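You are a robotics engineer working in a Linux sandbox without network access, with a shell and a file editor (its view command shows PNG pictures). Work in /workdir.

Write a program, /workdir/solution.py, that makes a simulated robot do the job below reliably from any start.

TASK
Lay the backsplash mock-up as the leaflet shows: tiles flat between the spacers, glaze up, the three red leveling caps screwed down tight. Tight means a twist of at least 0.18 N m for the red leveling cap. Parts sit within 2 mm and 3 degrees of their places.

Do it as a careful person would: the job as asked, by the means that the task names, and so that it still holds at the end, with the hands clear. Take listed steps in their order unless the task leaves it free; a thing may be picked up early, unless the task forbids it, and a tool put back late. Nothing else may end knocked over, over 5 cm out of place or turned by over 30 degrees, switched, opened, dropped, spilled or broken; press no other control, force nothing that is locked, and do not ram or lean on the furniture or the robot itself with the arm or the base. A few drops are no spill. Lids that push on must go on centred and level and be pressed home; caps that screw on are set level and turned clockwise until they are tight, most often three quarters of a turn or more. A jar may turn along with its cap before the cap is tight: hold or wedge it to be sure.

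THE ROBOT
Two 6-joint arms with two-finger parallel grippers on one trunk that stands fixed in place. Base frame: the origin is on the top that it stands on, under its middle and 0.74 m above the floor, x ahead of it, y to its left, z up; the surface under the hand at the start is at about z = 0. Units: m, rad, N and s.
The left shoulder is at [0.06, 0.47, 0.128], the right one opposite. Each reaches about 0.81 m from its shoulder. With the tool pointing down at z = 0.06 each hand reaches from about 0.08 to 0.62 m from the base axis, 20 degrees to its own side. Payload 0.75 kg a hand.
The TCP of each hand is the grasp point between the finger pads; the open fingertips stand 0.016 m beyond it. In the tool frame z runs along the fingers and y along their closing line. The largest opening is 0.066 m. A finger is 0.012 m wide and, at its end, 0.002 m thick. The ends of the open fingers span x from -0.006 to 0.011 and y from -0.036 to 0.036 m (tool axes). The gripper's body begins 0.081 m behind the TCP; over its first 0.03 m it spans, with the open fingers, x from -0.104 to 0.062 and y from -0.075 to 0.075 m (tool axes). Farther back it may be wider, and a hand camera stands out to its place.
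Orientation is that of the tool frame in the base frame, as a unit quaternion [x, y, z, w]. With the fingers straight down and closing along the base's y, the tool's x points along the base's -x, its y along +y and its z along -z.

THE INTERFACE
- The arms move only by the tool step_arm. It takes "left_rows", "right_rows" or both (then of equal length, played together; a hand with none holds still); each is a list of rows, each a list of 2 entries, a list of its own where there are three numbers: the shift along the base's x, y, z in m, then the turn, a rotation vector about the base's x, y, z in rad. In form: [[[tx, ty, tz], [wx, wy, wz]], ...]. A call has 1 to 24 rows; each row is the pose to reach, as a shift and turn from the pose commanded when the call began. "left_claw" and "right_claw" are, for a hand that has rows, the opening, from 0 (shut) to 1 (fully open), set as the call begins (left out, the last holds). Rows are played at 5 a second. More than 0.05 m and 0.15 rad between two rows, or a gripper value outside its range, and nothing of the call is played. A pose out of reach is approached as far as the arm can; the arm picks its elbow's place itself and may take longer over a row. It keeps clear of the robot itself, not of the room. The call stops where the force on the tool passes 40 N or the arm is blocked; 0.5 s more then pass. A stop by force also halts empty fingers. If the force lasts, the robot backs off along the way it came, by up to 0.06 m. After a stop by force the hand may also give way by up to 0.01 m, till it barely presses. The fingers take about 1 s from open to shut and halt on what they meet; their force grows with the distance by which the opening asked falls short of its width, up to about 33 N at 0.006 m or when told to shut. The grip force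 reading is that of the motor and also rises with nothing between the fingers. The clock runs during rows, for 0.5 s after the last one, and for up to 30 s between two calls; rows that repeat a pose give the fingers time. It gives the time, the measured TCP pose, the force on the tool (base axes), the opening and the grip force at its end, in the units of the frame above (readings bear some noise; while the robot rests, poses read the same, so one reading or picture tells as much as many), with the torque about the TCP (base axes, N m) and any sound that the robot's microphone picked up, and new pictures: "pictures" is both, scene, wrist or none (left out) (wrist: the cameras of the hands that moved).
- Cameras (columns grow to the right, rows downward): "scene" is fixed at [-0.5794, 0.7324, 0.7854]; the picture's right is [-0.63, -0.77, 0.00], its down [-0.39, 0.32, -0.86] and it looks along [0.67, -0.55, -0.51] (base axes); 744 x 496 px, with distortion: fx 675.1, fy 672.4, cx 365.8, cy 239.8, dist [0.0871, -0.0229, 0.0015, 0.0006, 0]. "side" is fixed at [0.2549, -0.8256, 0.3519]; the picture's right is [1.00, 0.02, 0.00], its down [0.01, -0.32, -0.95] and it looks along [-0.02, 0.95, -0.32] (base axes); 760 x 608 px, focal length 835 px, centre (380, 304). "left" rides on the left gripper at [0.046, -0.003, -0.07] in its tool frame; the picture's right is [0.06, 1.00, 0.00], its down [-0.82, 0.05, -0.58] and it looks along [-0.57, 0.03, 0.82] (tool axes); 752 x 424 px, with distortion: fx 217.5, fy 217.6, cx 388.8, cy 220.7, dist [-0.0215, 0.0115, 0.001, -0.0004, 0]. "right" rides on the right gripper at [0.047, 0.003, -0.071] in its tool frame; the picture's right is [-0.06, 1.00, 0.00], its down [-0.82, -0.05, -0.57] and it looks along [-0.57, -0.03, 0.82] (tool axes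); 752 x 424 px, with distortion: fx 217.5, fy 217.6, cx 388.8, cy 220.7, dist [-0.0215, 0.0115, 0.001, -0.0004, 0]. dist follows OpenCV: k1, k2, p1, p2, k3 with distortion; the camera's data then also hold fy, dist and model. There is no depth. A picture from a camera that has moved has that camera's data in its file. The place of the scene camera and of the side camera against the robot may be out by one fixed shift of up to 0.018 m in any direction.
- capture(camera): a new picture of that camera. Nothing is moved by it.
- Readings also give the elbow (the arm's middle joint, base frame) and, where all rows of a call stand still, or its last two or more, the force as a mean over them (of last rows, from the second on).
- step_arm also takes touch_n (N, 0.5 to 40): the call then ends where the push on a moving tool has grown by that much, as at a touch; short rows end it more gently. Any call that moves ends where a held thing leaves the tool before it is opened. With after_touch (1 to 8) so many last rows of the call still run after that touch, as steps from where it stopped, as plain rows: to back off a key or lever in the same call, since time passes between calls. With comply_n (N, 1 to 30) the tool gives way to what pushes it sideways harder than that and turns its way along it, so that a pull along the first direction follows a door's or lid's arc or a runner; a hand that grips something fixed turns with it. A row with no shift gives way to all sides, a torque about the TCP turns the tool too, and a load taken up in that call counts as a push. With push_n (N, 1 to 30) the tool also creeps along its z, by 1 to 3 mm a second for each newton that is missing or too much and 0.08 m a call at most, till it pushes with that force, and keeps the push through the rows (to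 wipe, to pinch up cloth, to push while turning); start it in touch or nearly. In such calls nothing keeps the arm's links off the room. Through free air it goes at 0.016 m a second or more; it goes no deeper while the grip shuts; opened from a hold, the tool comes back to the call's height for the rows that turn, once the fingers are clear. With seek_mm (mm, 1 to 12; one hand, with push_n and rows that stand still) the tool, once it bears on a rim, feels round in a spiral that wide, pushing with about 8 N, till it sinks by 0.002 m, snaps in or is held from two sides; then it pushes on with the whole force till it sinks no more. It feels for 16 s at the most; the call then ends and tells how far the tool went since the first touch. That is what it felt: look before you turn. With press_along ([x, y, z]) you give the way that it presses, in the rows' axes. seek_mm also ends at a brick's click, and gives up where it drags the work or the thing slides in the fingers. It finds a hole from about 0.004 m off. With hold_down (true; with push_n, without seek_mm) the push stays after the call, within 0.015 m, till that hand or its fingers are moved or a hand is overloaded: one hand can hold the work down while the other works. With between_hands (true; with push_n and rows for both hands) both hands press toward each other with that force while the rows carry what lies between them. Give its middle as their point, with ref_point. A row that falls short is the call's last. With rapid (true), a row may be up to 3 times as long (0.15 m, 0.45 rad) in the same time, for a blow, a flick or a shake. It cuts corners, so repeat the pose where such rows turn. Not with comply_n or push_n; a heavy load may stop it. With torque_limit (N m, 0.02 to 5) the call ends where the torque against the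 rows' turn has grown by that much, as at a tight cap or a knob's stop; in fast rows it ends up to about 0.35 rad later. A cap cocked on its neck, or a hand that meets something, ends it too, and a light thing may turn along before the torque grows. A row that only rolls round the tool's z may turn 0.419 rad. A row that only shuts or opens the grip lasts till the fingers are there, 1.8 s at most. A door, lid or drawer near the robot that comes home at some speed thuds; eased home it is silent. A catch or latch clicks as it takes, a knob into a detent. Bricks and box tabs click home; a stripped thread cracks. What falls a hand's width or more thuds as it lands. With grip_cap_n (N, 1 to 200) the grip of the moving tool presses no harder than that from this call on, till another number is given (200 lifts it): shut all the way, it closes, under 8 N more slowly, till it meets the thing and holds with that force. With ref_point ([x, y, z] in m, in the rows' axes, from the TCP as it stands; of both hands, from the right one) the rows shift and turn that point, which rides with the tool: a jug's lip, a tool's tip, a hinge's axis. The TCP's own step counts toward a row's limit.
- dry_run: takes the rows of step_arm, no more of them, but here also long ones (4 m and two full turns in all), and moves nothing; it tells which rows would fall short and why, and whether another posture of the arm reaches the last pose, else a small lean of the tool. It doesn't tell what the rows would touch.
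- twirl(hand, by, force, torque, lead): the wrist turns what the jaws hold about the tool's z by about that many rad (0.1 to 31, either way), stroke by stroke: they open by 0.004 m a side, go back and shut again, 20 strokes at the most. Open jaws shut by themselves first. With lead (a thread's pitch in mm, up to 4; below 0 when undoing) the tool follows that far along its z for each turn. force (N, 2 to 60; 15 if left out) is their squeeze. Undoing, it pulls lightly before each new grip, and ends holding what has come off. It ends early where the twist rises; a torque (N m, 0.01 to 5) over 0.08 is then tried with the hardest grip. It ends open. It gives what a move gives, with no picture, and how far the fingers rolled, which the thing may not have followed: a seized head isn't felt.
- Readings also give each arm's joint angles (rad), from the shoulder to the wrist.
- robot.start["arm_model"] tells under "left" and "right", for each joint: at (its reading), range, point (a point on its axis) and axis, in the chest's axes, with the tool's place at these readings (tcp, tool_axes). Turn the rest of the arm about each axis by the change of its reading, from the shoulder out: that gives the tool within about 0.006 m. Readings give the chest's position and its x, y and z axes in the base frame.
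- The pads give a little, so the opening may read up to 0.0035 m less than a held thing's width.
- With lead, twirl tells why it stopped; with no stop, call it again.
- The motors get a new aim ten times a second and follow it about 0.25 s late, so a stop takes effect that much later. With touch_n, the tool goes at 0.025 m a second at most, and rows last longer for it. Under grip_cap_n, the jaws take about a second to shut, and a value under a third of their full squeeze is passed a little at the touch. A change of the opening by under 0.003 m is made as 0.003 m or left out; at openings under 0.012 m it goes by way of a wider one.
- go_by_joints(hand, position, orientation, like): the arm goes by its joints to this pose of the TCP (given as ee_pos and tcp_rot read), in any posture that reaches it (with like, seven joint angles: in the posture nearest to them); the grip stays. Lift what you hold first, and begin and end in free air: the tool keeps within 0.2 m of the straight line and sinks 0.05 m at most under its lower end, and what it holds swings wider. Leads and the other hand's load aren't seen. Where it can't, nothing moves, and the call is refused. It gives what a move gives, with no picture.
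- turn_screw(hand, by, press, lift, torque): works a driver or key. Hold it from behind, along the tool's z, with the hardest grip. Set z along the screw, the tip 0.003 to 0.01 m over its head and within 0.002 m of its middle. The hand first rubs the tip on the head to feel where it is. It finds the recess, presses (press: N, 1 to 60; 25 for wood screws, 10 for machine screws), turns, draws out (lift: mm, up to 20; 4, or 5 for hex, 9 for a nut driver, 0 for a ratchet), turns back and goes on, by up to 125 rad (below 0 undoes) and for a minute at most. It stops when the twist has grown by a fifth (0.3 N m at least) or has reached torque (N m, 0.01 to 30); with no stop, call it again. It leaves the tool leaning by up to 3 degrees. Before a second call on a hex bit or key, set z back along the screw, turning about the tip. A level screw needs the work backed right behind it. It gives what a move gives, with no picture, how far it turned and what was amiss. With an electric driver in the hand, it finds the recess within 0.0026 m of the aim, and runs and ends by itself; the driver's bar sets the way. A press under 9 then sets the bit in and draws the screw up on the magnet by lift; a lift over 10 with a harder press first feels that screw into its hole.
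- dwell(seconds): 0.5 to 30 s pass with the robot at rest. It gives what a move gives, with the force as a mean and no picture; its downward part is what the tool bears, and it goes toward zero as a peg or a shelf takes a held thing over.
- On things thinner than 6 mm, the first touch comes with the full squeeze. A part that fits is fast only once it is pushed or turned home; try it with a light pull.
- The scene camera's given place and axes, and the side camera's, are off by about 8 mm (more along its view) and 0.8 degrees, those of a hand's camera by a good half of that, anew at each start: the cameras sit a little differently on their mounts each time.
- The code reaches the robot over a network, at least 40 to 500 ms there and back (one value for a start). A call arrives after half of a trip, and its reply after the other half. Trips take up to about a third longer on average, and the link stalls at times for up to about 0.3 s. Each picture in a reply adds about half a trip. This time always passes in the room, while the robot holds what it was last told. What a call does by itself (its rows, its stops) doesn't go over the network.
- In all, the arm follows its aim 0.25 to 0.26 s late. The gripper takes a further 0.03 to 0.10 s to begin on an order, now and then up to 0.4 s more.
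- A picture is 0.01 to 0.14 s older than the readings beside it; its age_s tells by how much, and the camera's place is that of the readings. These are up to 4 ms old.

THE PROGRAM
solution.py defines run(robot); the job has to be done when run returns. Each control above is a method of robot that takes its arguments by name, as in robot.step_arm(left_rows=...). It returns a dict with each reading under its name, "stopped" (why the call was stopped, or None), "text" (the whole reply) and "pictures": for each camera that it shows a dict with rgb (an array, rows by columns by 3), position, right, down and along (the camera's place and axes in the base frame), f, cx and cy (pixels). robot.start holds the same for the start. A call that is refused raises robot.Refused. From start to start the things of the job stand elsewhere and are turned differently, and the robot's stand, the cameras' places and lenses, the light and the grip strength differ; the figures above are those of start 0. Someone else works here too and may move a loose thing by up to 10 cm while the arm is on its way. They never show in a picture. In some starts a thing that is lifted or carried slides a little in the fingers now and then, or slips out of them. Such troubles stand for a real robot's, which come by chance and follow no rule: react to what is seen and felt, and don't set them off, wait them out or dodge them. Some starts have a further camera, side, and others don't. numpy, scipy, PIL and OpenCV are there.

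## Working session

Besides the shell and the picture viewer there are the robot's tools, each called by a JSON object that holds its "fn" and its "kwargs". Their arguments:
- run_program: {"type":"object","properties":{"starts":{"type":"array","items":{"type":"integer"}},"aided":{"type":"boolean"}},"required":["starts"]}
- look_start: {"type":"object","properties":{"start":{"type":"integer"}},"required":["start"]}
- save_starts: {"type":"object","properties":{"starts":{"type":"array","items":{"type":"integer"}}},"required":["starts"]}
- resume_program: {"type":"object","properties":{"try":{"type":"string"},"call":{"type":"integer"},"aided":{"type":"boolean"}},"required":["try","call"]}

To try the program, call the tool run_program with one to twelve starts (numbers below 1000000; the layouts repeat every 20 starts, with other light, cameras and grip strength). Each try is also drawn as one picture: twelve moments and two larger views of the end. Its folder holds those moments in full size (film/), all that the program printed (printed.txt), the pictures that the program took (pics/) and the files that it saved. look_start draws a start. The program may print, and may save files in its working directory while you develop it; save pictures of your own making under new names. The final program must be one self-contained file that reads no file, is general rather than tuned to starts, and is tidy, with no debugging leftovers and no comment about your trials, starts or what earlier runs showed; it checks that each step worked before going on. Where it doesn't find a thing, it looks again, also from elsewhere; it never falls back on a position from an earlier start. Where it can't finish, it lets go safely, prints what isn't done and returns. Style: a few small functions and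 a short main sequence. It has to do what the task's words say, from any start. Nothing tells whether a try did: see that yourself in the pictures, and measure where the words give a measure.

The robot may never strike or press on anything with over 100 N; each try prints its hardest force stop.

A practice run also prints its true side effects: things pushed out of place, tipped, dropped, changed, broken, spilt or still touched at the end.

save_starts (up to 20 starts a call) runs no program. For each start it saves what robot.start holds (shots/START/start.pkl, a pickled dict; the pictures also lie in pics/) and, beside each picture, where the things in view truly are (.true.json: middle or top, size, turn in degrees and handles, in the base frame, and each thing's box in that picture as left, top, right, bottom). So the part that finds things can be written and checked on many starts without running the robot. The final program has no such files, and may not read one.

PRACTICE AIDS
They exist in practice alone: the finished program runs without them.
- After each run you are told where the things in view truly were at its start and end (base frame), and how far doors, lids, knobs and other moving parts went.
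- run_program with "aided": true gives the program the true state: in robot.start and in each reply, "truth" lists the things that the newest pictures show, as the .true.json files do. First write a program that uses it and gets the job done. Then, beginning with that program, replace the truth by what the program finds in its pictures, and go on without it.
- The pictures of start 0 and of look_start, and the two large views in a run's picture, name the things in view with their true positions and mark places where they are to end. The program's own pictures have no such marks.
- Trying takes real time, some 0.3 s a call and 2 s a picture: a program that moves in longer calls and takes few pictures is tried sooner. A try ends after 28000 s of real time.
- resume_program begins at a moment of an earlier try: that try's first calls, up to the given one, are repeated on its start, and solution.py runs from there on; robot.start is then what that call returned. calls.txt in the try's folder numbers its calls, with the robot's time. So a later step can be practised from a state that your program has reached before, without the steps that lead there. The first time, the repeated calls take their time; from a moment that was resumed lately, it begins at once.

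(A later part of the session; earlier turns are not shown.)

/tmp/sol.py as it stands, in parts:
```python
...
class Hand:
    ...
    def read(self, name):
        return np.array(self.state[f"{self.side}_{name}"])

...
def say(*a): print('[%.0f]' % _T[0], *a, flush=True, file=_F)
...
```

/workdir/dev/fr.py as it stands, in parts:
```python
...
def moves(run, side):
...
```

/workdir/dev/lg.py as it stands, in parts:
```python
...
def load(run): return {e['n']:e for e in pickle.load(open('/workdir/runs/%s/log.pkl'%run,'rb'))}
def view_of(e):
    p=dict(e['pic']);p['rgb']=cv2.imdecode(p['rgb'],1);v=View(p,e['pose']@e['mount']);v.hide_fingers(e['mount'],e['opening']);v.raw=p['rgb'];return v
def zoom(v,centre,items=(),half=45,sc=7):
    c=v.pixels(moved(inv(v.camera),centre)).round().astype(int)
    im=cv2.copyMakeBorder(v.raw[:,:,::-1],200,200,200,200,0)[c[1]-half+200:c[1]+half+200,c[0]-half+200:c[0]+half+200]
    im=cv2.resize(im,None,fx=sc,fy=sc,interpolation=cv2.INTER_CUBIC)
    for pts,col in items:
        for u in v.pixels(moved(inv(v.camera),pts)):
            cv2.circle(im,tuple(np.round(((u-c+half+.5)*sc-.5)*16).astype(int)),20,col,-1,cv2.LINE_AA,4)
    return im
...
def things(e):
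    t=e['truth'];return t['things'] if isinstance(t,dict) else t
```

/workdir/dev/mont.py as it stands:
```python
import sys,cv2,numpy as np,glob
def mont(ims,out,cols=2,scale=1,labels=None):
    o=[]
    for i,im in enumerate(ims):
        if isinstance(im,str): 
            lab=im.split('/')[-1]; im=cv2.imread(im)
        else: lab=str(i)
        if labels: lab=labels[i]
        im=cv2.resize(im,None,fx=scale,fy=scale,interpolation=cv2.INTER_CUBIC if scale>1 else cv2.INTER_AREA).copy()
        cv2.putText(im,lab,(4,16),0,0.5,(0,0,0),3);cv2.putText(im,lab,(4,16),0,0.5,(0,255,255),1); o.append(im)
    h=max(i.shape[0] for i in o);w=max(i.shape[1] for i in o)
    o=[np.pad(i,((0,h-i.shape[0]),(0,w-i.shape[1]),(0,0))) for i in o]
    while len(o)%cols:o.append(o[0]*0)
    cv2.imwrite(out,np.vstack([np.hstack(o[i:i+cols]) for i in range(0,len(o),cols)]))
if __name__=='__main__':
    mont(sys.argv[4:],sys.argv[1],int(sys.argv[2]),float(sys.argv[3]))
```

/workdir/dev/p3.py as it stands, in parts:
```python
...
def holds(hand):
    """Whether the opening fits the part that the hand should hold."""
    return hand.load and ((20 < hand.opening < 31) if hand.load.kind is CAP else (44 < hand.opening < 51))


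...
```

```bash
cd /workdir && for s in 105 50 57 42; do echo "--- $s"; grep -E '=====|true|felt|TROUBLE|STOP' runs/032_start$s/say.txt | awk '/true/{t=$0;next} /felt/{print t, $0; next} {print}' | cut -c1-150; done
```

```text
--- 105
[31] ===== white tile [-51.0  51.0] [633.4 502.7]
[117]    true [-0.1  2.6  3.0] 0.9 6 [134] felt [1.4 1.3]
[163]    true [-0.7  0.4  0.0] 0.0 0 [180] felt [1.8 1.5]
[180] ===== white tile [51.0 51.0] [567.1 473.7]
[235]    true [4.2 0.8 3.0] 0.9 3 [252] felt [3.2 6.1]
[276]    true [0.3 0.1 0.0] 0.0 0 [293] felt [3.0 2.2]
[293] ===== green accent tile [0.0 0.0] [553.0 533.3]
[311] STOP left stopped in row 3 (left hand): the force on the tool passed its limit at 47 N (the readings are from after the stop); the commanded pos
[311] TROUBLE the fingers do not get down beside the green accent tile
[412]    true [-8.2  0.8  3.0] 0.0 3 [429] felt [2.2 5.9]
[452]    true [-5.1  0.4  3.0] 0.0 3 [469] felt [3.3 6.4]
[497]    true [0.0 0.3 0.0] 0.0 0 [517] felt [1.9 2.2]
[517] ===== green half tile [-76.5   0.0] [600.0 557.5]
[571]    true [-6.0  0.6  3.0] 0.0 7 [588] felt [1.5 5.1]
[613]    true [0.0 0.8 0.0] 0.0 0 [630] felt [1.2 1.6]
[630] ===== green half tile [76.5  0.0] [510.2 518.7]
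[651] STOP right stopped in row 3 (right hand): the force on the tool passed its limit at 44 N (the readings are from after the stop); the commanded p
[651] TROUBLE the fingers do not get down beside the green half tile
[738]    true [ 5.1 -0.1  3.0] -1.1 7 [755] felt [1.0 4.6]
[780]    true [-0.2  0.9  0.0] 0.0 0 [797] felt [0.6 0.6]
[797] ===== white tile [-51.0 -51.0] [554.2 597.1]
[851]    true [-5.3  0.7  3.0] 0.9 3 [869] felt [2.3 5.2]
[911]    true [-0.2  0.6  0.0] 0.0 0 [929] felt [1.6 1.7]
[955]    true [-0.2  0.6  0.0] 0.0 0 [972] felt [1.8 1.8]
[955]    true [-0.2  0.6  0.0] 0.0 0 [990] felt [1.6 1.8]
[990] ===== white tile [ 51.0 -51.0] [483.5 572.0]
[1007] STOP left stopped in row 3 (left hand): the force on the tool passed its limit at 54 N (the readings are from after the stop); the commanded po
[1007] TROUBLE the fingers do not get down beside the white tile
[1091]    true [-0.9 -2.1  3.0] 0.9 6 [1108] felt [1.9 1.6]
[1132]    true [-0.4  1.1  0.0] 0.0 0 [1149] felt [1.7 1.8]
[1172]    true [-0.4  1.1  0.0] 0.0 0 [1189] felt [2.1 2.2]
--- 50
[28] ===== white tile [51.0 51.0] [537.4 639.5]
[83]    true [-0.9  2.5  3.0] -1.1 6 [102] felt [1.7 1.9]
[132]    true [-0.0  0.5  0.0] 0.0 0 [152] felt [1.6 1.5]
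[152] ===== white tile [-51.0  51.0] [485.5 590.2]
[172] STOP left stopped in row 3 (left hand): the force on the tool passed its limit at 48 N (the readings are from after the stop); the commanded pos
[172] TROUBLE the fingers do not get down beside the white tile
[271]    true [-4.0  3.2  5.0] 0.0 0 [290] felt [2.5 5.7]
[328]    true [-1.1  0.1  0.0] 1.0 0 [348] felt [1.3 1.6]
[348] ===== green accent tile [0.0 0.0] [551.7 571.0]
[368] STOP left stopped in row 2 (left hand): the force on the tool passed its limit at 70 N (the readings are from after the stop); the commanded pos
[368] TROUBLE the fingers do not get down beside the green accent tile
[470]    true [0.2 0.2 0.0] 0.0 0 [490] felt [1.5 1.8]
[490] ===== green half tile [76.5  0.0] [592.5 614.1]
[557] TROUBLE the fingers do not get down beside the green half tile
[611] STOP left stopped in row 4 (left hand): the held thing left the tool; the commanded pose is now the measured one
[611] TROUBLE the green half tile does not come up with the hand
[765]    true [4.7 0.4 3.0] -1.0 7 [786] felt [1.2 4.8]
[818]    true [-0.3  0.6  0.0] 0.0 0 [839] felt [1.5 1.0]
[839] ===== green half tile [-76.5   0.0] [520.4 533.6]
[878] TROUBLE no loose green half tile is to be seen within reach
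[934] TROUBLE no loose green half tile is to be seen within reach
[989] TROUBLE no loose green half tile is to be seen within reach
[1048] TROUBLE no loose green half tile is to be seen within reach
[1102] TROUBLE no loose green half tile is to be seen within reach
[1157] TROUBLE no loose green half tile is to be seen within reach
--- 57
[29] ===== white tile [51.0 51.0] [582.9 563.4]
[134]    true [3.5 1.1 3.0] 1.0 3 [155] felt [2.8 5.6]
[197]    true [-0.6  0.7  0.0] 0.0 0 [216] felt [1.7 1.9]
[216] ===== white tile [-51.0  51.0] [509.9 548.0]
[278]    true [-4.0  2.5  5.0] 1.0 0 [302] felt [2.4 5.3]
[342]    true [ 0.2 -0.3  0.0] 0.0 0 [363] felt [1.4 1.6]
[363] ===== green accent tile [0.0 0.0] [579.7 504.4]
[381] STOP left stopped in row 3 (left hand): the force on the tool passed its limit at 46 N (the readings are from after the stop); the commanded pos
[381] TROUBLE the fingers do not get down beside the green accent tile
[543]    true [0.3 0.6 0.0] 0.0 0 [563] felt [0.9 1.2]
[563] ===== green half tile [76.5  0.0] [631.6 523.3]
[587] TROUBLE the fingers do not get down beside the green half tile
[691]    true [ 7.0 -1.4  4.0] 0.0 8 [713] felt [2.2 5.1]
[759]    true [0.6 1.7 0.0] 0.0 0 [777] felt [1.9 1.7]
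[777] ===== green half tile [-76.5   0.0] [531.1 496.6]
[804] TROUBLE the fingers do not get down beside the green half tile
[880] STOP right stopped in row 5 (right hand): the held thing left the tool; the commanded pose is now the measured one
[880] TROUBLE the green half tile does not come up with the hand
[993]    true [-6.4 -3.7  4.0] 1.0 8 [1013] felt [0.8 4.5]
[1057]    true [-0.1 -0.4  0.0] 1.0 0 [1077] felt [0.8 1.1]
[1077] ===== white tile [ 51.0 -51.0] [649.7 471.4]
[1143] TROUBLE the fingers do not get down beside the white tile
[1233]    true [2.9 0.3 3.0] -1.1 3 [1252] felt [1.9 4.6]
[1281]    true [-0.6  1.2  0.0] 0.0 0 [1300] felt [1.1 0.9]
[1300] ===== white tile [-51.0 -51.0] [583.7 449.4]
[1370] TROUBLE the fingers do not get down beside the white tile
[1454]    true [-0.7 -3.3  3.0] -1.0 6 [1474] felt [0.6 0.4]
[1505]    true [0.2 0.2 0.0] 0.0 0 [1524] felt [0.8 0.8]
--- 42
[25] ===== white tile [-51.0  51.0] [629.8 522.0]
[113]    true [-3.3  4.6  5.0] -1.1 0 [133] felt [2.4 5.6]
[172]    true [-0.0 -0.2  0.0] 0.0 0 [190] felt [1.7 1.8]
[190] ===== white tile [51.0 51.0] [578.3 475.6]
[248] TROUBLE the fingers do not get down beside the white tile
[361]    true [0.1 2.0 3.0] -2.1 6 [381] felt [2.0 1.6]
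[408]    true [-0.7 -1.1  0.0] 0.0 0 [426] felt [2.3 1.8]
[426] ===== green accent tile [0.0 0.0] [557.3 540.6]
[486]    true [-0.3  0.2  0.0] 0.0 0 [506] felt [1.3 1.2]
[506] ===== green half tile [-76.5   0.0] [602.6 575.6]
[526] TROUBLE the fingers do not get down beside the green half tile
[628]    true [-5.9 -2.5  4.0] 0.0 8 [646] felt [1.9 6.8]
[689]    true [-0.1  0.9  0.0] 0.0 0 [707] felt [1.4 2.1]
[707] ===== green half tile [76.5  0.0] [524.6 514.7]
[728] TROUBLE the fingers do not get down beside the green half tile
[818]    true [ 6.4 -1.0  3.0] -1.0 7 [836] felt [1.4 4.8]
[861]    true [-0.6 -0.4  0.0] -1.0 0 [880] felt [1.4 1.4]
[880] ===== white tile [-51.0 -51.0] [550.1 608.2]
[940]    true [-0.9  0.5  0.0] 0.0 0 [958] felt [1.1 1.3]
[958] ===== white tile [ 51.0 -51.0] [492.3 570.5]
[976] STOP left stopped in row 3 (left hand): the force on the tool passed its limit at 48 N (the readings are from after the stop); the commanded pos
[976] TROUBLE the fingers do not get down beside the white tile
[1085] STOP left stopped in row 3 (left hand): the force on the tool passed its limit at 42 N (the readings are from after the stop); the commanded po
[1068]    true [ 3.4 -1.1  3.0] -2.1 3 [1086] felt [2.4 5.5]
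[1114]    true [-0.6 -0.3  0.0] 0.0 0 [1133] felt [1.5 1.6]
```

```bash
cd /workdir && awk '/^\[49[0-9]\] =====/{p=1} p' runs/032_start50/say.txt | grep -v -E 'heading|push' | cut -c1-140 | awk -F'[][]' '$2<880' | grep -v -E '^\[(7[6-9][0-9]|8[0-3][0-9])\]' | head -90
```

```text
[490] ===== green half tile [76.5  0.0] [592.5 614.1]
[490] SNAP 279
[497]  #53 c283 green half tile [ 394.7 -303.4   21.7   -0.1   -0.4    9.4] d [ 1.7  0.0 -2.3 -0.2 -0.4  4.4] h124 1.00
[497]  #53 c283 green half tile [ 393.8 -228.2   22.5    0.2   -0.1   16.2] d [ 1.0 -0.0 -1.5  0.1 -0.2  1.2] h124 1.00
[497]  #53 c283 leveling cap [ 303.3 -274.9   38.3    0.1   -1.2   -0.0] d [ 2.3  1.1 -8.7  0.1 -1.2 -0.0] h68 1.00
[497]  #53 c283 leveling cap [ 315.8 -346.6   37.1   -0.1   -0.4    0.0] d [ 3.8 -1.6 -9.9 -0.1 -0.4  0.0] h64 0.93
[497]  #53 c283 leveling cap [ 291.6 -202.7   36.5    0.8   -0.8   -0.0] d [  2.6   4.3 -10.5   0.8  -0.8  -0.0] h69 1.00
[497] pick right green half tile 0.0
[504]  #54 c286 green half tile [ 393.0 -228.5   22.1   -1.1   -0.8  106.4] d [-0.0  0.9 -0.4 -0.2  1.4  0.2] h119 0.96
[508]  #55 c289 green half tile [ 391.9 -227.3   22.7   -0.6   -1.1  106.3] d [ 1.4  0.7  0.6 -0.5 -0.4 -0.1] h115 0.93
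[513] miss [ 1.0 -0.5  0.8]
[517]  #56 c295 green half tile [ 391.8 -228.2   35.3    1.9   -1.0  106.0] d [-0.5  0.1 -0.1 -0.3 -2.2 -0.2] h120 0.97
[517]  #56 c295 green half tile [ 391.8 -228.2   35.3    1.9   -1.0  106.0] d [-0.5  0.1 -0.2 -0.3 -2.3 -0.2] h118 0.96
[517] hold [-1.6 -0.1  0.9 -0.6  2.0 -0.2] 46.9 
[519] relay [-88.0  36.0  20.0   0.0   0.0   0.0]
[526]  #57 c299 green half tile [242.5  48.5  98.3  -0.3   0.8  92.4] d [-0.1 -0.0  0.0  1.0  0.0  0.0] h112 0.90
[526]  #57 c299 green half tile [242.5  48.5  98.3  -0.3   0.7  92.4] d [-0.1 -0.0 -0.0  0.9  0.0 -0.0] h112 0.90
[526] hold [-1.6  0.0  0.9  0.4  1.9 -0.2] 46.9 
[526]  #57 c299 board [332.0  18.6  29.6   0.7  -0.2   3.1] d [ 0.6  0.9 -0.4  0.6 -0.2 -0.1] h247 0.80
[530]  #58 c302 green half tile [242.3  48.2  62.2   0.0   0.3  93.2] d [ 0.1  0.1 -0.4  0.3  0.1 -0.0] h95 0.77
[530]  #58 c302 green half tile [242.3  48.2  62.2   0.0   0.3  93.2] d [ 0.1  0.1 -0.4  0.2  0.1 -0.0] h95 0.77
[530] hold [-1.5  0.0  0.4  0.7  1.9 -0.2] 46.9 
[530]  #58 c302 board [331.6  18.5  29.9  -0.1  -0.3   3.2] d [-0.1  0.8 -0.1 -0.1 -0.3  0.2] h192 0.77
[530]  #58 c302 board [331.6  18.5  29.9  -0.1  -0.3   3.2] d [-0.1  0.8 -0.1 -0.1 -0.3  0.2] h192 0.77
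[532] lower 1.2164231964231487 [-88.1  34.8  21.3  -0.0   0.1  89.8]
[549]  #59 c311 board [337.6  20.6  31.2  -0.1  -0.4   2.5] d [ 0.7  0.1  1.2 -0.1 -0.4  0.1] h314 0.83
[549] pick left green half tile 0.0
[550]  #60 c312 green half tile [247.4  52.6  50.9  -0.9  -1.2 -87.7] d [ 0.1 -0.0  0.9  1.2 -0.9 -0.3] h104 0.84
[553]  #61 c314 green half tile [248.0  51.0  49.4  -0.4  -0.7 -87.6] d [ 1.6  0.5 -1.5 -0.5  0.5  0.2] h79 1.00
[557] miss [ 0.6  1.3 -8.3]
[557] TROUBLE the fingers do not get down beside the green half tile
[575]  #62 c326 board [330.3  15.7  29.2  -0.1   0.3   2.9] d [ 2.3 -0.5 -0.8 -0.1  0.3 -0.1] h640 0.78
[575]  #62 c326 board [ 330.8    6.1   29.3   -0.1    0.3 -177.1] d [-2.2  0.6 -0.7  0.1 -0.3 -0.1] h383 0.47
[578]  #63 c328 board [331.2  16.3  30.1  -0.3   0.1   3.1] d [-0.1  0.2  0.1 -0.3  0.2  0.3] h607 0.87
[584]  #64 c331 board [336.2  21.4  29.3   0.5   0.3   1.9] d [ 0.3  1.3 -0.7  0.5  0.2 -1.1] h744 0.83
[584]  #64 c331 board [ 336.5   11.8   29.1    0.4    0.2 -178.1] d [-0.0 -1.3 -0.9 -0.4 -0.2 -1.1] h437 0.48
[588]  #65 c333 board [335.3  18.8  30.3  -0.2   0.1   2.1] d [-1.8 -0.9  0.3 -0.2  0.1  0.2] h606 0.88
[590]  #66 c335 green half tile [248.1  51.4  44.8  -0.4   0.2   1.8] d [ 2.1  1.4 -1.2 -0.4  0.2  1.8] h114 0.92
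[590] pick left green half tile 3.5
[596]  #67 c337 green half tile [247.9  50.7  49.2   1.3  -0.6 -87.1] d [ 0.7 -0.3  4.4  0.9  1.7  1.1] h104 0.84
[599]  #68 c340 green half tile [247.5  50.5  49.9   0.8  -0.0 -87.2] d [ 0.2 -0.4  0.7 -0.6 -0.5 -0.1] h123 1.00
[604] miss [-0.6 -0.2  0.2]
[608]  #69 c346 green half tile [248.2  49.8  63.6   0.6  -0.7 -87.2] d [-0.3  0.0 -0.3  0.5 -0.2  0.0] h123 0.96
[608]  #69 c346 green half tile [248.2  49.8  63.6   0.6  -0.7 -87.2] d [-0.3  0.0 -0.3  0.5 -0.2  0.0] h123 0.96
[608] hold [-0.2  0.2 -3.6  0.7  0.4  0.0] 46.9 
[611] STOP left stopped in row 4 (left hand): the held thing left the tool; the commanded pose is now the measured one
[611] TROUBLE the green half tile does not come up with the hand
[628]  #70 c357 board [331.4  17.4  29.1   0.3   0.1   3.0] d [-0.6  1.4 -0.9  0.3  0.1 -0.0] h665 0.81
[628]  #70 c357 board [ 331.8    7.8   29.0    0.3    0.0 -177.0] d [ 0.7 -1.3 -1.0 -0.3 -0.0 -0.0] h398 0.48
[632]  #71 c359 board [331.4  15.8  30.0  -0.3  -0.0   3.1] d [-0.2 -0.4  0.0 -0.3 -0.0  0.2] h507 0.85
[638]  #72 c362 board [337.3  20.1  29.9  -0.0  -0.1   1.9] d [ 1.3  0.1 -0.1 -0.0 -0.1 -1.1] h734 0.82
[638]  #72 c362 board [ 337.5   10.8   29.8   -0.2   -0.2 -178.0] d [-1.1 -0.2 -0.2  0.3  0.2 -1.0] h440 0.48
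[641]  #73 c364 board [335.3  19.4  30.0  -0.0   0.3   2.3] d [-1.7 -0.8 -0.0 -0.0  0.3  0.4] h612 0.90
[644]  #74 c366 green half tile [356.4  19.9  46.1  -0.3  -0.2  57.6] d [-5.8  2.9  0.1 -0.4  0.1  2.6] h30 0.25
[649]  #75 c369 green half tile [301.4  15.3  52.2   0.0   0.2  35.6] d [ 4.1 -3.1  6.2  0.2  0.2  0.6] h24 0.33
[652]  #76 c371 green half tile [594.6 -90.6  47.4  -0.0   0.0  34.1] d [ 1.6  1.3  1.4  0.0  0.0 -0.9] h33 0.27
[656]  #77 c373 green half tile [ 395.1 -302.9   21.9    0.0    0.0    8.9] d [ 0.7 -1.0 -2.1  0.0  0.0 -1.1] h122 0.99
[656]  #77 c373 leveling cap [ 304.0 -274.2   38.0    0.4   -0.8   -0.0] d [ 3.0  0.8 -9.0  0.4 -0.8 -0.0] h67 0.99
[656]  #77 c373 leveling cap [ 316.2 -346.2   36.6   -0.1   -0.6   -0.0] d [  3.2  -2.2 -10.4  -0.1  -0.6  -0.0] h69 1.00
[656]  #77 c373 leveling cap [ 292.2 -202.0   36.7    0.6   -0.6   -0.0] d [  2.2   4.0 -10.3   0.6  -0.6  -0.0] h69 1.00
[656] pick right green half tile 0.0
[663]  #78 c376 green half tile [ 393.6 -305.5   23.1    2.0    0.7   99.7] d [-2.3  1.9  1.1  0.3 -2.0  0.9] h119 0.96
[667]  #79 c379 green half tile [ 392.7 -303.7   22.2   -0.5   -0.3   99.8] d [ 1.9  0.6 -0.9 -0.5  2.6  0.1] h110 0.89
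[670] miss [ 0.7 -0.3  1.5]
[674]  #80 c384 green half tile [ 391.3 -303.7   36.2    0.9   -0.3  100.2] d [-0.0  0.0  0.9 -0.3 -1.8  0.3] h114 0.93
[674]  #80 c384 green half tile [ 391.3 -303.7   36.2    0.9   -0.4  100.2] d [-0.0  0.0  0.9 -0.4 -1.9  0.3] h116 0.95
[674] hold [-0.7 -0.1  2.5 -0.4  1.7  0.2] 46.9 
[677] relay [-88.0  36.0  20.0   0.0   0.0   0.0]
[682]  #81 c387 green half tile [244.1  48.6 102.6  -0.7  -1.5  93.4] d [ 0.1 -0.0 -0.3  0.2 -0.3 -0.1] h113 0.92
[682]  #81 c387 green half tile [244.1  48.6 102.5  -0.6  -1.5  93.4] d [ 0.1 -0.1 -0.4  0.3 -0.4 -0.1] h111 0.91
[682] hold [-0.7 -0.0  2.2 -0.1  2.1  0.1] 46.9 
[682]  #81 c387 board [331.9  18.6  29.9   0.9  -0.1   3.2] d [ 0.6  1.8 -0.1  0.8 -0.2  0.1] h245 0.75
[682]  #81 c387 board [331.9  18.6  30.0   0.9  -0.1   3.2] d [ 0.6  1.8 -0.0  0.9 -0.1  0.1] h247 0.76
[687]  #82 c390 green half tile [242.5  47.4  61.4   0.4  -0.5  92.7] d [ 0.0  0.3 -0.2 -0.5 -0.4 -0.4] h106 0.86
[687]  #82 c390 green half tile [242.5  47.4  61.4   0.4  -0.4  92.7] d [ 0.0  0.2 -0.2 -0.5 -0.4 -0.4] h102 0.83
[687] hold [-0.7 -0.3  2.1 -0.6  2.5 -0.3] 46.9 
[687]  #82 c390 board [331.6  18.0  30.1  -0.5  -0.2   3.3] d [-0.0  0.7  0.1 -0.5 -0.2  0.1] h168 0.70
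[687]  #82 c390 board [331.6  18.0  30.2  -0.5  -0.2   3.3] d [-0.0  0.7  0.2 -0.5 -0.2  0.1] h167 0.69
[689] lower 1.0837090778900698 [-87.6  35.0  22.2   0.2   0.2  89.8]
[706]  #83 c399 board [338.1  20.5  31.2  -0.3  -0.6   2.7] d [ 1.9  0.9  1.2 -0.3 -0.6  0.3] h560 0.82
[706] pick left green half tile 0.0
[707]  #84 c400 green half tile [248.3  52.1  51.5   0.2  -0.3 -87.1] d [0.8 0.8 1.5 0.3 0.2 0.2] h117 0.94
[712]  #85 c404 green half tile [248.5  52.0  51.1  -1.9   0.0 -86.9] d [ 0.1  0.2 -0.4 -0.5 -2.0  0.2] h124 1.00
[715] miss [ 0.7 -0.6  0.3]
[720]  #86 c409 green half tile [247.7  53.2  62.3  -2.3   0.5 -87.1] d [ 0.4  0.1  0.4  0.0 -0.9 -0.3] h115 0.94
[720]  #86 c409 green half tile [247.7  53.2  62.3  -2.3   0.5 -87.1] d [ 0.4  0.1  0.4  0.0 -0.9 -0.3] h116 0.95
[720] hold [ 0.9 -0.1  0.8 -0.1  0.5  0.1] 46.9 
[731]  #87 c414 green half tile [413.1  32.2  96.1   0.1   0.9  93.0] d [ 0.0 -0.1 -0.1  0.7  0.1 -0.1] h112 0.91
[731]  #87 c414 green half tile [413.1  32.2  96.1   0.1   0.9  93.0] d [ 0.0 -0.1 -0.1  0.7  0.1 -0.1] h113 0.92
[731] hold [ 1.0  0.1  0.7  0.7  0.5 -0.0] 46.9 
```

```bash
cd /workdir && awk '/^\[839\] =====/{p=1} p' runs/032_start50/say.txt | grep -v -E 'heading|push' | cut -c1-140 | head -32; python - <<'E'
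exec(open('/workdir/dev/lg.py').read())
L=load('032_start50')
ims=[]
for n in (74,75,76):
    e=L[n];v=view_of(e)
    ims.append(zoom(v,(253,3,45),half=60,sc=5))
cv2.imwrite('/tmp/a.png',np.hstack(ims))
print([ (t['name'],t['centre'],t.get('tilt'),t['yaw']) for t in things(L[74]) if 'half' in t['name']])
E
```

```text
[839] ===== green half tile [-76.5   0.0] [520.4 533.6]
[839] SNAP 477
[847]  #93 c481 green half tile [ 525.4 -414.4   24.2   -0.5   -0.2    5.2] d [-1.8 -2.0  0.2 -0.5 -0.1  0.2] h31 0.25
[850]  #94 c483 green half tile [353.9   4.4  46.3   0.0  -0.0  54.7] d [ 2.1 -4.6  0.3  0.0 -0.0 -0.3] h38 0.31
[854]  #95 c485 green half tile [ 542.2 -380.7   11.8   -0.2    0.2   30.7] d [-1.0 -1.0 -0.2 -0.1  0.2  0.7] h26 0.21
[856]  #96 c487 green half tile [ 279.3 -603.4   25.5    0.1   -0.0   44.6] d [ 0.2 -1.8  1.5  0.0 -0.1 -0.4] h15 0.13
[860]  #97 c489 green half tile [307.6  22.9  47.7   0.3   0.0  36.5] d [ 1.1 -0.8  1.7  0.3 -0.2 -3.5] h30 0.25
[866]  #98 c492 green half tile [300.7  14.9  47.6  -0.6   0.0  31.1] d [ 3.7 -0.5  1.6 -0.5  0.3  1.1] h28 0.34
[869]  #99 c494 green half tile [592.9 -91.5  46.8  -0.1   0.0  34.5] d [ 1.7  1.4  0.8 -0.0  0.1 -0.5] h33 0.27
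[875]  #100 c497 green half tile [306.2  21.0  45.2  -0.3  -0.2  20.2] d [-7.9  0.3 -0.8 -0.4 -0.1 -4.8] h33 0.27
[878]  #101 c499 green half tile [317.3   4.3  25.9  -0.3  -0.1  43.1] d [-3.9  2.0  1.9 -0.3  0.1 -1.9] h31 0.26
[878] TROUBLE no loose green half tile is to be seen within reach
[890]  #102 c506 board [330.9  16.4  29.3   0.1   0.2   2.8] d [ 2.9  0.3 -0.7  0.1  0.2 -0.2] h628 0.78
[890]  #102 c506 board [ 331.3    6.9   29.4   -0.0    0.2 -177.2] d [-2.8 -0.3 -0.6  0.0 -0.2 -0.2] h357 0.42
[894]  #103 c508 board [331.1  15.6  29.5  -0.4   0.2   3.0] d [-0.7 -0.4 -0.5 -0.4  0.2  0.2] h604 0.87
[900]  #104 c511 board [337.6  21.3  30.7   0.5  -0.1   1.9] d [ 1.7  1.2  0.7  0.5 -0.2 -1.1] h738 0.84
[900]  #104 c511 board [ 337.9   11.8   30.5    0.4   -0.2 -178.1] d [-1.4 -1.2  0.5 -0.4  0.2 -1.1] h408 0.44
[903]  #105 c513 board [335.3  19.8  29.8   0.1   0.1   2.1] d [-1.9  0.2 -0.2  0.1  0.1  0.2] h594 0.91
[906]  #106 c515 green half tile [308.0  21.9  45.0   0.3   0.0  37.1] d [ 0.8  2.2 -1.0  0.2 -0.2 -2.9] h27 0.23
[914]  #108 c520 green half tile [594.7 -91.0  47.5  -0.1   0.2  34.5] d [ 1.5  0.8  1.5 -0.0  0.2 -0.5] h33 0.27
[918]  #109 c522 green half tile [ 527.5 -413.6   22.9   -0.1   -0.1    8.2] d [-0.1  0.9 -1.1 -0.1 -0.1 -1.8] h33 0.27
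[921]  #110 c524 green half tile [358.3   6.2  45.6  -0.3  -0.1  51.7] d [-0.9  3.1 -0.4 -0.2  0.2  1.7] h34 0.28
[927]  #112 c528 green half tile [ 250.0 -604.1   21.0    0.2   -0.0   45.1] d [ 5.0 -5.6 -3.0  0.2 -0.2  0.1] h15 0.12
[930]  #113 c530 green half tile [301.0  21.5  46.1  -0.1  -0.2  44.9] d [ 4.6 -1.0  0.1 -0.2  0.0 -5.1] h26 0.32
[934]  #114 c532 green half tile [370.5   4.8  30.6  -0.4  -0.2  56.4] d [-6.2  0.9  6.6 -0.4  0.2  1.4] h25 0.24
[934] TROUBLE no loose green half tile is to be seen within reach
[945]  #115 c539 board [332.4  17.3  29.6   0.5  -0.2   2.8] d [ 0.4  1.2 -0.4  0.4 -0.2 -0.2] h630 0.79
[945]  #115 c539 board [ 332.7    7.8   29.6    0.3   -0.2 -177.2] d [-0.3 -1.3 -0.4 -0.3  0.3 -0.2] h357 0.42
[948]  #116 c541 board [330.7  15.6  29.6  -0.5   0.3   3.0] d [-1.0 -0.1 -0.4 -0.4  0.4  0.3] h505 0.85
[954]  #117 c544 board [337.7  19.2  30.0  -0.2  -0.2   1.9] d [ 1.7 -0.9  0.0 -0.2 -0.2 -1.1] h744 0.85
[954]  #117 c544 board [ 338.0    9.7   29.9   -0.3   -0.3 -178.0] d [-1.4  0.9 -0.1  0.3  0.3 -1.0] h400 0.43
[958]  #118 c546 board [334.7  19.0  29.8   0.1   0.3   2.1] d [-2.4 -0.6 -0.2  0.1  0.3  0.2] h587 0.91
[('green half tile', [0.251, -0.003, 0.042], 175, 43.0), ('green half tile', [0.392, -0.307, 0.021], 0, -82.0)]
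```

View /tmp/a.png

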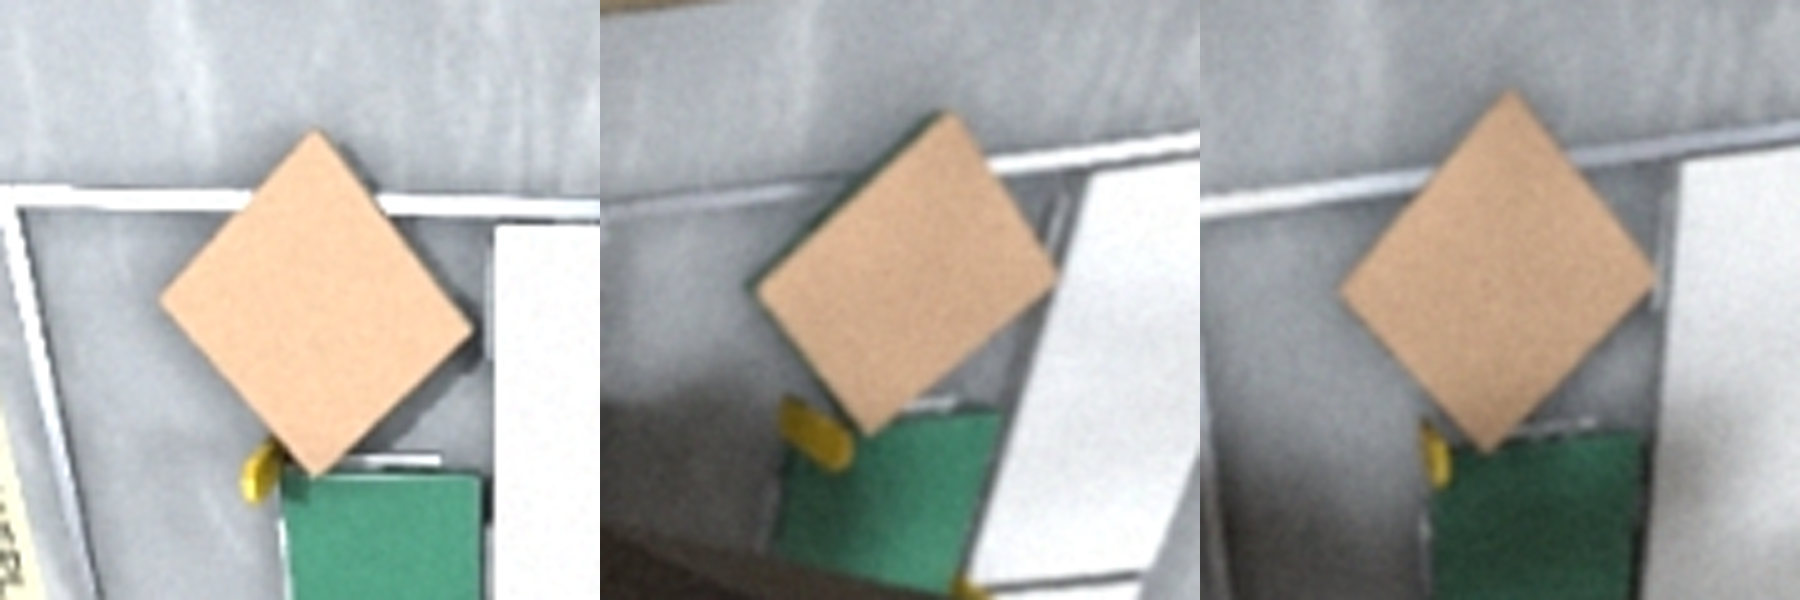

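```bash
cd /workdir && python - <<'E'
import glob,re,collections
c=collections.Counter()
for f in sorted(glob.glob('runs/0*/say.txt')):
    r=int(f[5:8])
    if r<20: continue
    pick=None
    for l in open(f):
        m=re.match(r'\[(\d+)\] pick (\w+) (.*?) ?([\d.]+)?$',l.strip())
        if m: pick=(m[1],m[2],m[3],m[4]); c[m[3],m[4]]+=1; holds=[]
        if '] hold' in l: holds.append(l.strip().split('hold')[1])
        if 'left the tool' in l or 'slipped' in l or 'not in the fingers' in l: print(f[5:-8],pick,l.strip()[:70],holds[-2:])
print(c)
E
```

```text
022_start20 ('703', 'left', 'leveling cap', '0.0') [819] STOP left stopped in row 1 (left hand): the held thing left the  [' [-1.1 -0.0  0.9 -0.2  0.2  0.0] 26.0', ' [-1.1 -0.0  1.0 -0.2  0.3  0.0] 26.0']
022_start26 ('487', 'left', 'white tile', '0.0') [506] TROUBLE the white tile is not in the fingers []
022_start26 ('530', 'left', 'white tile', '3.5') [549] TROUBLE the white tile is not in the fingers []
022_start26 ('576', 'left', 'white tile', '3.5') [592] TROUBLE the white tile is not in the fingers []
023_start22 ('789', 'left', 'white tile', '0.0') [806] STOP left stopped in row 5 (left hand): the held thing left the  [' [-0.6 -0.2  1.4 -0.3  0.4 -0.3] 47.300000000000004']
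023_start22 ('789', 'left', 'white tile', '0.0') [810] TROUBLE the white tile is not in the fingers [' [-0.6 -0.2  1.4 -0.3  0.4 -0.3] 47.300000000000004']
023_start30 ('175', 'left', 'green accent tile', '0.0') [189] STOP left stopped in row 3 (left hand): the held thing left the  []
023_start30 ('175', 'left', 'green accent tile', '0.0') [190] TROUBLE the green accent tile is not in the fingers []
023_start32 ('23', 'left', 'white tile', '0.0') [42] STOP left stopped in row 5 (left hand): the held thing left the t [' [-0.4 -0.2 -0.1 -0.2 -0.1 -0.4] 47.300000000000004']
023_start32 ('23', 'left', 'white tile', '0.0') [48] TROUBLE the white tile is not in the fingers [' [-0.4 -0.2 -0.1 -0.2 -0.1 -0.4] 47.300000000000004']
023_start32 ('418', 'left', 'green accent tile', '0.0') [433] STOP left stopped in row 3 (left hand): the held thing left the  []
023_start32 ('418', 'left', 'green accent tile', '0.0') [434] TROUBLE the green accent tile is not in the fingers []
023_start33 ('151', 'left', 'white tile', '0.0') [171] STOP left stopped in row 7 (left hand): the held thing left the  [' [-1.0 -0.1  0.9  0.6 -0.3  0.8] 47.199999999999996']
023_start33 ('151', 'left', 'white tile', '0.0') [171] TROUBLE the left arm was stopped: stopped in row 7 (left hand):  [' [-1.0 -0.1  0.9  0.6 -0.3  0.8] 47.199999999999996']
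023_start33 ('194', 'left', 'white tile', '0.0') [213] STOP left stopped in row 6 (left hand): the held thing left the  [' [-2.4 -0.3 -0.0  0.2  0.5 -1.0] 47.199999999999996']
023_start33 ('194', 'left', 'white tile', '0.0') [219] TROUBLE the white tile is not in the fingers [' [-2.4 -0.3 -0.0  0.2  0.5 -1.0] 47.199999999999996']
023_start43 ('62', 'right', 'white tile', '0.0') [74] STOP right stopped in row 4 (right hand): the held thing left the [' [ 1.7  0.1  0.6 -0.2 -0.6 -0.4] 47.199999999999996']
023_start43 ('62', 'right', 'white tile', '0.0') [76] TROUBLE the white tile is not in the fingers [' [ 1.7  0.1  0.6 -0.2 -0.6 -0.4] 47.199999999999996']
024_start32 ('573', 'left', 'white tile', '0.0') [595] STOP left stopped in row 7 (left hand): the held thing left the  [' [-2.2 -0.1 -0.5  0.3 -0.6  0.2] 47.300000000000004']
024_start32 ('573', 'left', 'white tile', '0.0') [595] TROUBLE the left arm was stopped: stopped in row 7 (left hand):  [' [-2.2 -0.1 -0.5  0.3 -0.6  0.2] 47.300000000000004']
024_start32 ('853', 'left', 'leveling cap', '0.0') [948] STOP left stopped in row 16 (left hand): the held thing left the [' [ 0.4 -0.1  2.3  0.2  0.8 -0.1] 26.4', ' [ 0.2 -0.0  2.6 -0.1  0.4 -0.1] 26.4']
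024_start44 ('416', 'right', 'green half tile', '0.0') [432] STOP right stopped in row 6 (right hand): the held thing left th [' [ 1.7  0.1  1.2  0.9 -1.7 -0.4] 47.1']
024_start44 ('416', 'right', 'green half tile', '0.0') [436] TROUBLE the green half tile is not in the fingers [' [ 1.7  0.1  1.2  0.9 -1.7 -0.4] 47.1']
024_start44 ('473', 'right', 'green half tile', '0.0') [491] STOP right stopped in row 5 (right hand): the held thing left th [' [ 2.1  0.1 -2.0  0.2 -1.3 -0.2] 47.1']
024_start44 ('473', 'right', 'green half tile', '0.0') [495] TROUBLE the green half tile is not in the fingers [' [ 2.1  0.1 -2.0  0.2 -1.3 -0.2] 47.1']
024_start47 ('67', 'right', 'white tile', '0.0') [85] STOP right stopped in row 4 (right hand): the held thing left the [' [ 0.2 -0.0  0.6 -0.1  0.5 -0.5] 47.199999999999996']
024_start47 ('67', 'right', 'white tile', '0.0') [88] TROUBLE the white tile is not in the fingers [' [ 0.2 -0.0  0.6 -0.1  0.5 -0.5] 47.199999999999996']
024_start47 ('545', 'left', 'white tile', '0.0') [565] STOP left stopped in row 6 (left hand): the held thing left the  [' [ 0.3 -0.1  1.1  0.0  0.0 -0.1] 47.199999999999996']
024_start47 ('545', 'left', 'white tile', '0.0') [571] TROUBLE the white tile is not in the fingers [' [ 0.3 -0.1  1.1  0.0  0.0 -0.1] 47.199999999999996']
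024_start48 ('143', 'left', 'white tile', '0.0') [162] STOP left stopped in row 5 (left hand): the held thing left the  [' [ 0.2 -0.1  1.8  0.4  0.4 -0.2] 47.300000000000004']
024_start48 ('143', 'left', 'white tile', '0.0') [167] TROUBLE the white tile is not in the fingers [' [ 0.2 -0.1  1.8  0.4  0.4 -0.2] 47.300000000000004']
024_start49 ('156', 'left', 'white tile', '0.0') [173] STOP left stopped in row 3 (left hand): the held thing left the  []
024_start49 ('156', 'left', 'white tile', '0.0') [174] TROUBLE the white tile is not in the fingers []
025_start52 ('814', 'left', 'leveling cap', '0.0') [915] STOP left stopped in row 15 (left hand): the held thing left the [' [-0.3 -0.1  0.1  0.0  0.5 -0.3] 26.4', ' [-0.4 -0.0  0.3  0.1 -0.3 -0.3] 26.4']
025_start57 ('512', 'right', 'green half tile', '0.0') [538] STOP right stopped in row 6 (right hand): the held thing left th [' [ 0.6 -0.3  0.0  0.1  3.0  0.0] 46.800000000000004']
025_start57 ('512', 'right', 'green half tile', '0.0') [545] TROUBLE the green half tile is not in the fingers [' [ 0.6 -0.3  0.0  0.1  3.0  0.0] 46.800000000000004']
025_start59 ('513', 'right', 'green half tile', '0.0') [530] STOP right stopped in row 6 (right hand): the held thing left th [' [-0.2 -0.1  1.9 -0.6  0.0 -0.1] 47.0']
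025_start59 ('513', 'right', 'green half tile', '0.0') [535] TROUBLE the green half tile is not in the fingers [' [-0.2 -0.1  1.9 -0.6  0.0 -0.1] 47.0']
026_start62 ('640', 'left', 'white tile', '0.0') [662] STOP left stopped in row 6 (left hand): the held thing left the  [' [ 1.0 -0.4 -1.4 -1.0  1.9 -0.6] 47.1']
026_start62 ('640', 'left', 'white tile', '0.0') [668] TROUBLE the white tile is not in the fingers [' [ 1.0 -0.4 -1.4 -1.0  1.9 -0.6] 47.1']
026_start65 ('27', 'left', 'white tile', '0.0') [44] STOP left stopped in row 6 (left hand): the held thing left the t [' [-0.1 -0.4  1.2 -0.7  0.2 -0.3] 47.300000000000004']
026_start65 ('27', 'left', 'white tile', '0.0') [50] TROUBLE the white tile is not in the fingers [' [-0.1 -0.4  1.2 -0.7  0.2 -0.3] 47.300000000000004']
026_start65 ('304', 'left', 'green accent tile', '0.0') [320] STOP left stopped in row 5 (left hand): the held thing left the  [' [ 0.4 -0.2  0.4 -0.5  0.4 -0.2] 47.300000000000004']
026_start65 ('304', 'left', 'green accent tile', '0.0') [326] TROUBLE the green accent tile is not in the fingers [' [ 0.4 -0.2  0.4 -0.5  0.4 -0.2] 47.300000000000004']
029_start70 ('111', 'left', 'white tile', '0.0') [131] STOP left stopped in row 6 (left hand): the held thing left the  [' [-0.2 -0.2  1.2  0.3  0.1 -0.4] 47.300000000000004']
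029_start70 ('111', 'left', 'white tile', '0.0') [131] TROUBLE the left arm was stopped: stopped in row 6 (left hand):  [' [-0.2 -0.2  1.2  0.3  0.1 -0.4] 47.300000000000004']
029_start76 ('373', 'left', 'green half tile', '0.0') [384] STOP left stopped in row 2 (left hand): the held thing left the  []
029_start76 ('373', 'left', 'green half tile', '0.0') [385] STOP left stopped in row 1 (left hand): the held thing left the  []
029_start76 ('373', 'left', 'green half tile', '0.0') [385] TROUBLE the green half tile is not in the fingers []
029_start76 ('682', 'right', 'white tile', '0.0') [700] STOP right stopped in row 7 (right hand): the held thing left th [' [ 0.6 -0.0  2.5 -0.1  0.2  0.6] 47.4']
029_start76 ('682', 'right', 'white tile', '0.0') [700] TROUBLE the right arm was stopped: stopped in row 7 (right hand) [' [ 0.6 -0.0  2.5 -0.1  0.2  0.6] 47.4']
032_start50 ('590', 'left', 'green half tile', '3.5') [611] STOP left stopped in row 4 (left hand): the held thing left the  [' [-0.2  0.2 -3.6  0.7  0.4  0.0] 46.9']
032_start57 ('856', 'right', 'green half tile', '0.0') [880] STOP right stopped in row 5 (right hand): the held thing left th [' [ 0.2 -0.5  1.3 -0.3  3.3 -0.0] 46.800000000000004']
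Counter({('white tile', '0.0'): 456, ('leveling cap', '0.0'): 278, ('green half tile', '0.0'): 214, ('green accent tile', '0.0'): 90, ('white tile', '3.5'): 2, ('green half tile', '3.5'): 1})
```

```bash
cd /workdir && grep -h -B3 'passed its limit' runs/032_start50/moves.txt runs/032_start105/moves.txt | cut -c1-260; grep -l 'passed its limit' runs/02[2-9]*/say.txt runs/031*/say.txt | xargs grep -h -o 'passed its limit at [0-9]* N' | sort | uniq -c
```

```text
[168] c94 l n1 cmd [0.0 0.0 0.0 0.0 0.0 0.0] got [ 0.0  0.1 -0.1 -0.1  0.1  0.0] lag [-0.3  0.8  0.0 -1.0  1.0  1.0] F [-2.1  1.9  0.5] st396  {'pictures': 'wrist'} 
[170] c95 l n3 cmd [ -0.6   2.3 -11.5  -1.3   0.0   0.1] got [  0.4   2.8 -10.3  -1.3  -0.0   0.4] lag [ 0.8  0.9  0.5 -0.9 -0.5 -0.7] F [ 0.1 -0.6  2.5] st389   
[171] c96 l n3 cmd [ -0.8  -1.0 -10.0   0.2  -0.1  -0.3] got [ 0.0  0.0 -0.5 -0.1 -0.2  0.1] lag [ 1.0  1.0  1.0 -1.0 -1.0 -1.0] F [-8.3  6.1 29.4] st388   
[172] c97 l n3 cmd [ 0.2 -1.5 -8.0  0.1 -0.0 -0.3] got [ 1.0 -1.6 -0.1 -0.4 -0.4 -0.1] lag [0.0 1.0 1.0 0.0 0.0 0.0] F [ 0.2 -0.7  2.0] st388   stopped in row 3 (left hand): the force on the tool passed its limit at 48 N (the readings are from after the stop);
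--
[364] c206 l n1 cmd [0.0 0.0 0.0 0.0 0.0 0.0] got [-0.2  0.1 -0.1  0.1  0.1 -0.1] lag [ 0.8  1.0  0.4 -0.4  0.5  1.0] F [-0.1  0.8  2.0] st344  {'pictures': 'wrist'} 
[365] c207 l n3 cmd [  0.4   2.7 -11.7   0.2  -0.2   0.4] got [  0.0   0.7 -11.5   0.2   0.0   0.4] lag [-1.0  0.8  0.9 -1.0 -1.0 -1.0] F [0.1 0.5 2.4] st340   
[367] c208 l n3 cmd [-0.1  0.5 -9.9 -0.0 -0.0 -0.2] got [-0.1  0.1 -1.2  0.0 -0.3  0.0] lag [-1.0  1.0  1.0 -0.1 -1.0 -1.0] F [-11.5   3.3  36.1] st338   
[368] c209 l n2 cmd [ 0.5  0.2 -7.8 -0.1  0.1 -0.2] got [ 1.0 -0.4  0.4 -0.1 -0.2 -0.1] lag [0.0 1.0 1.0 0.0 0.0 0.0] F [ 0.2 -0.1 -0.1] st338   stopped in row 2 (left hand): the force on the tool passed its limit at 70 N (the readings are from after the stop)
--
[307] c200 l n2 cmd [-3.5  1.8 -5.2 -0.0  0.7  0.2] got [-4.2  1.3 -7.5 -0.2  0.7  0.2] lag [-1.0  0.8  0.1 -1.0  1.0  0.1] F [-0.5  0.0  0.6] st331   
[308] c201 l n1 cmd [0.0 0.0 0.0 0.0 0.0 0.0] got [-0.1  0.1 -0.1  0.1  0.1  0.0] lag [-1.0  0.7  0.2 -0.4  0.5 -0.4] F [ 0.4 -0.3  1.0] st331  {'pictures': 'wrist'} 
[310] c202 l n3 cmd [ -1.2  -0.2 -13.8  -0.6  -0.1   0.2] got [ -0.6  -0.3 -11.1  -0.2  -0.2   0.2] lag [-1.0  1.0  1.0  1.0 -1.0 -1.0] F [-2.9  1.1 13.5] st326   
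[311] c203 l n3 cmd [  1.0  -0.0 -10.4  -0.4  -0.2  -0.0] got [ 0.6 -0.1  0.0 -0.4 -0.7  0.1] lag [0.0 1.0 1.0 0.0 0.0 0.0] F [-0.6  0.3  2.3] st324   stopped in row 3 (left hand): the force on the tool passed its limit at 47 N (the readings are from after the
--
[648] c418 r n1 cmd [0.0 0.0 0.0 0.0 0.0 0.0] got [ 0.1 -0.1 -1.0  0.0  0.0  0.0] lag [-0.8  0.8  0.8  1.0  0.1 -0.7] F [-0.9  0.3  2.4] st373  {'pictures': 'wrist'} 
[649] c419 r n3 cmd [ -0.6   0.3 -14.7  -0.6  -0.3  -0.0] got [ -0.4  -0.4 -14.8  -0.1  -0.4  -0.6] lag [ 1.0  1.0  0.1 -1.0  1.0  1.0] F [-0.3  0.6  1.4] st367   
[650] c420 r n3 cmd [ -0.9  -0.3 -10.4  -0.4   0.1   0.4] got [ 0.2  0.1 -0.7 -0.1 -0.6 -0.0] lag [ 1.0  1.0  1.0 -0.8 -1.0 -1.0] F [-8.9 -3.9 30.6] st365   
[651] c421 r n3 cmd [-0.2  0.0 -8.2 -0.2  0.7  0.4] got [ 1.7  0.8  0.2  0.1 -0.6 -0.0] lag [0.0 1.0 1.0 0.0 0.0 0.0] F [0.4 0.3 4.0] st365   stopped in row 3 (right hand): the force on the tool passed its limit at 44 N (the readings are from after the stop); 
--
[1003] c650 l n2 cmd [-3.4  2.2 -5.0  0.2  0.8  0.3] got [-3.5  2.2 -6.2  0.1  0.9  0.3] lag [-0.1  0.7  0.4 -0.7  0.4  1.0] F [ 0.3 -0.1  1.9] st257   
[1004] c651 l n1 cmd [0.0 0.0 0.0 0.0 0.0 0.0] got [-0.1  0.0 -0.1 -0.0  0.0  0.0] lag [-0.2  0.7  0.4 -0.7  0.5  0.9] F [0.4 0.8 2.1] st257  {'pictures': 'wrist'} 
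[1005] c652 l n3 cmd [ -0.9  -0.2 -14.3   0.7   0.5  -0.5] got [  0.3   0.1 -13.7   0.8   0.3  -0.5] lag [-0.2  0.6  0.8  1.0  0.0 -0.9] F [1.0 0.6 2.2] st253   
[1007] c653 l n3 cmd [ 0.0  0.1 -9.9 -0.2  0.1  0.3] got [-0.5  0.1 -1.5 -0.2 -0.2  0.2] lag [0.0 1.0 1.0 0.0 0.0 0.0] F [-1.3  0.0  2.0] st251   stopped in row 3 (left hand): the force on the tool passed its limit at 54 N (the readings are from after the stop
      3 passed its limit at 40 N
```

```bash
cd /workdir && python - <<'E'
import glob,pickle,numpy as np
np.set_printoptions(suppress=True, linewidth=200, precision=1, floatmode='fixed')
F=[]
for f in sorted(glob.glob('runs/02[3-9]*/moves.pkl')):
    M=pickle.load(open(f,'rb'))
    for a,m in zip(M,M[1:]):
        if not m['o'] and np.abs(m['rows'][-1][:3]).max()<25 and np.abs(m['rows'][-1][3:]).max()<.2 and np.abs(m['rows']).max()>0:
            F.append(m['f'][2])
            if m['f'][2]>22: print(f[5:-10],m['call'],m['rows'][-1][:3],m['f'],a['f'])
F=np.array(F);print(len(F),np.percentile(F,[1,50,90,99,99.9]),(F>15).sum(),(F>20).sum())
E
```

```text
024_start46 446 [-1.3  1.6 -7.6] [ 1.4  1.8 23.4] [ 1.3  0.6 17.2]
025_start52 80 [ 1.3 -0.9 -3.9] [-11.2  -8.5  24.8] [-11.9  -9.8  17.8]
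025_start52 81 [ 1.2 -0.9 -3.9] [-16.9 -16.1  25.0] [-11.2  -8.5  24.8]
025_start52 82 [ 1.2 -0.9 -3.9] [-19.6 -18.2  29.1] [-16.9 -16.1  25.0]
14434 [-4.7 -0.1  2.5  9.4 15.3] 18 4
```

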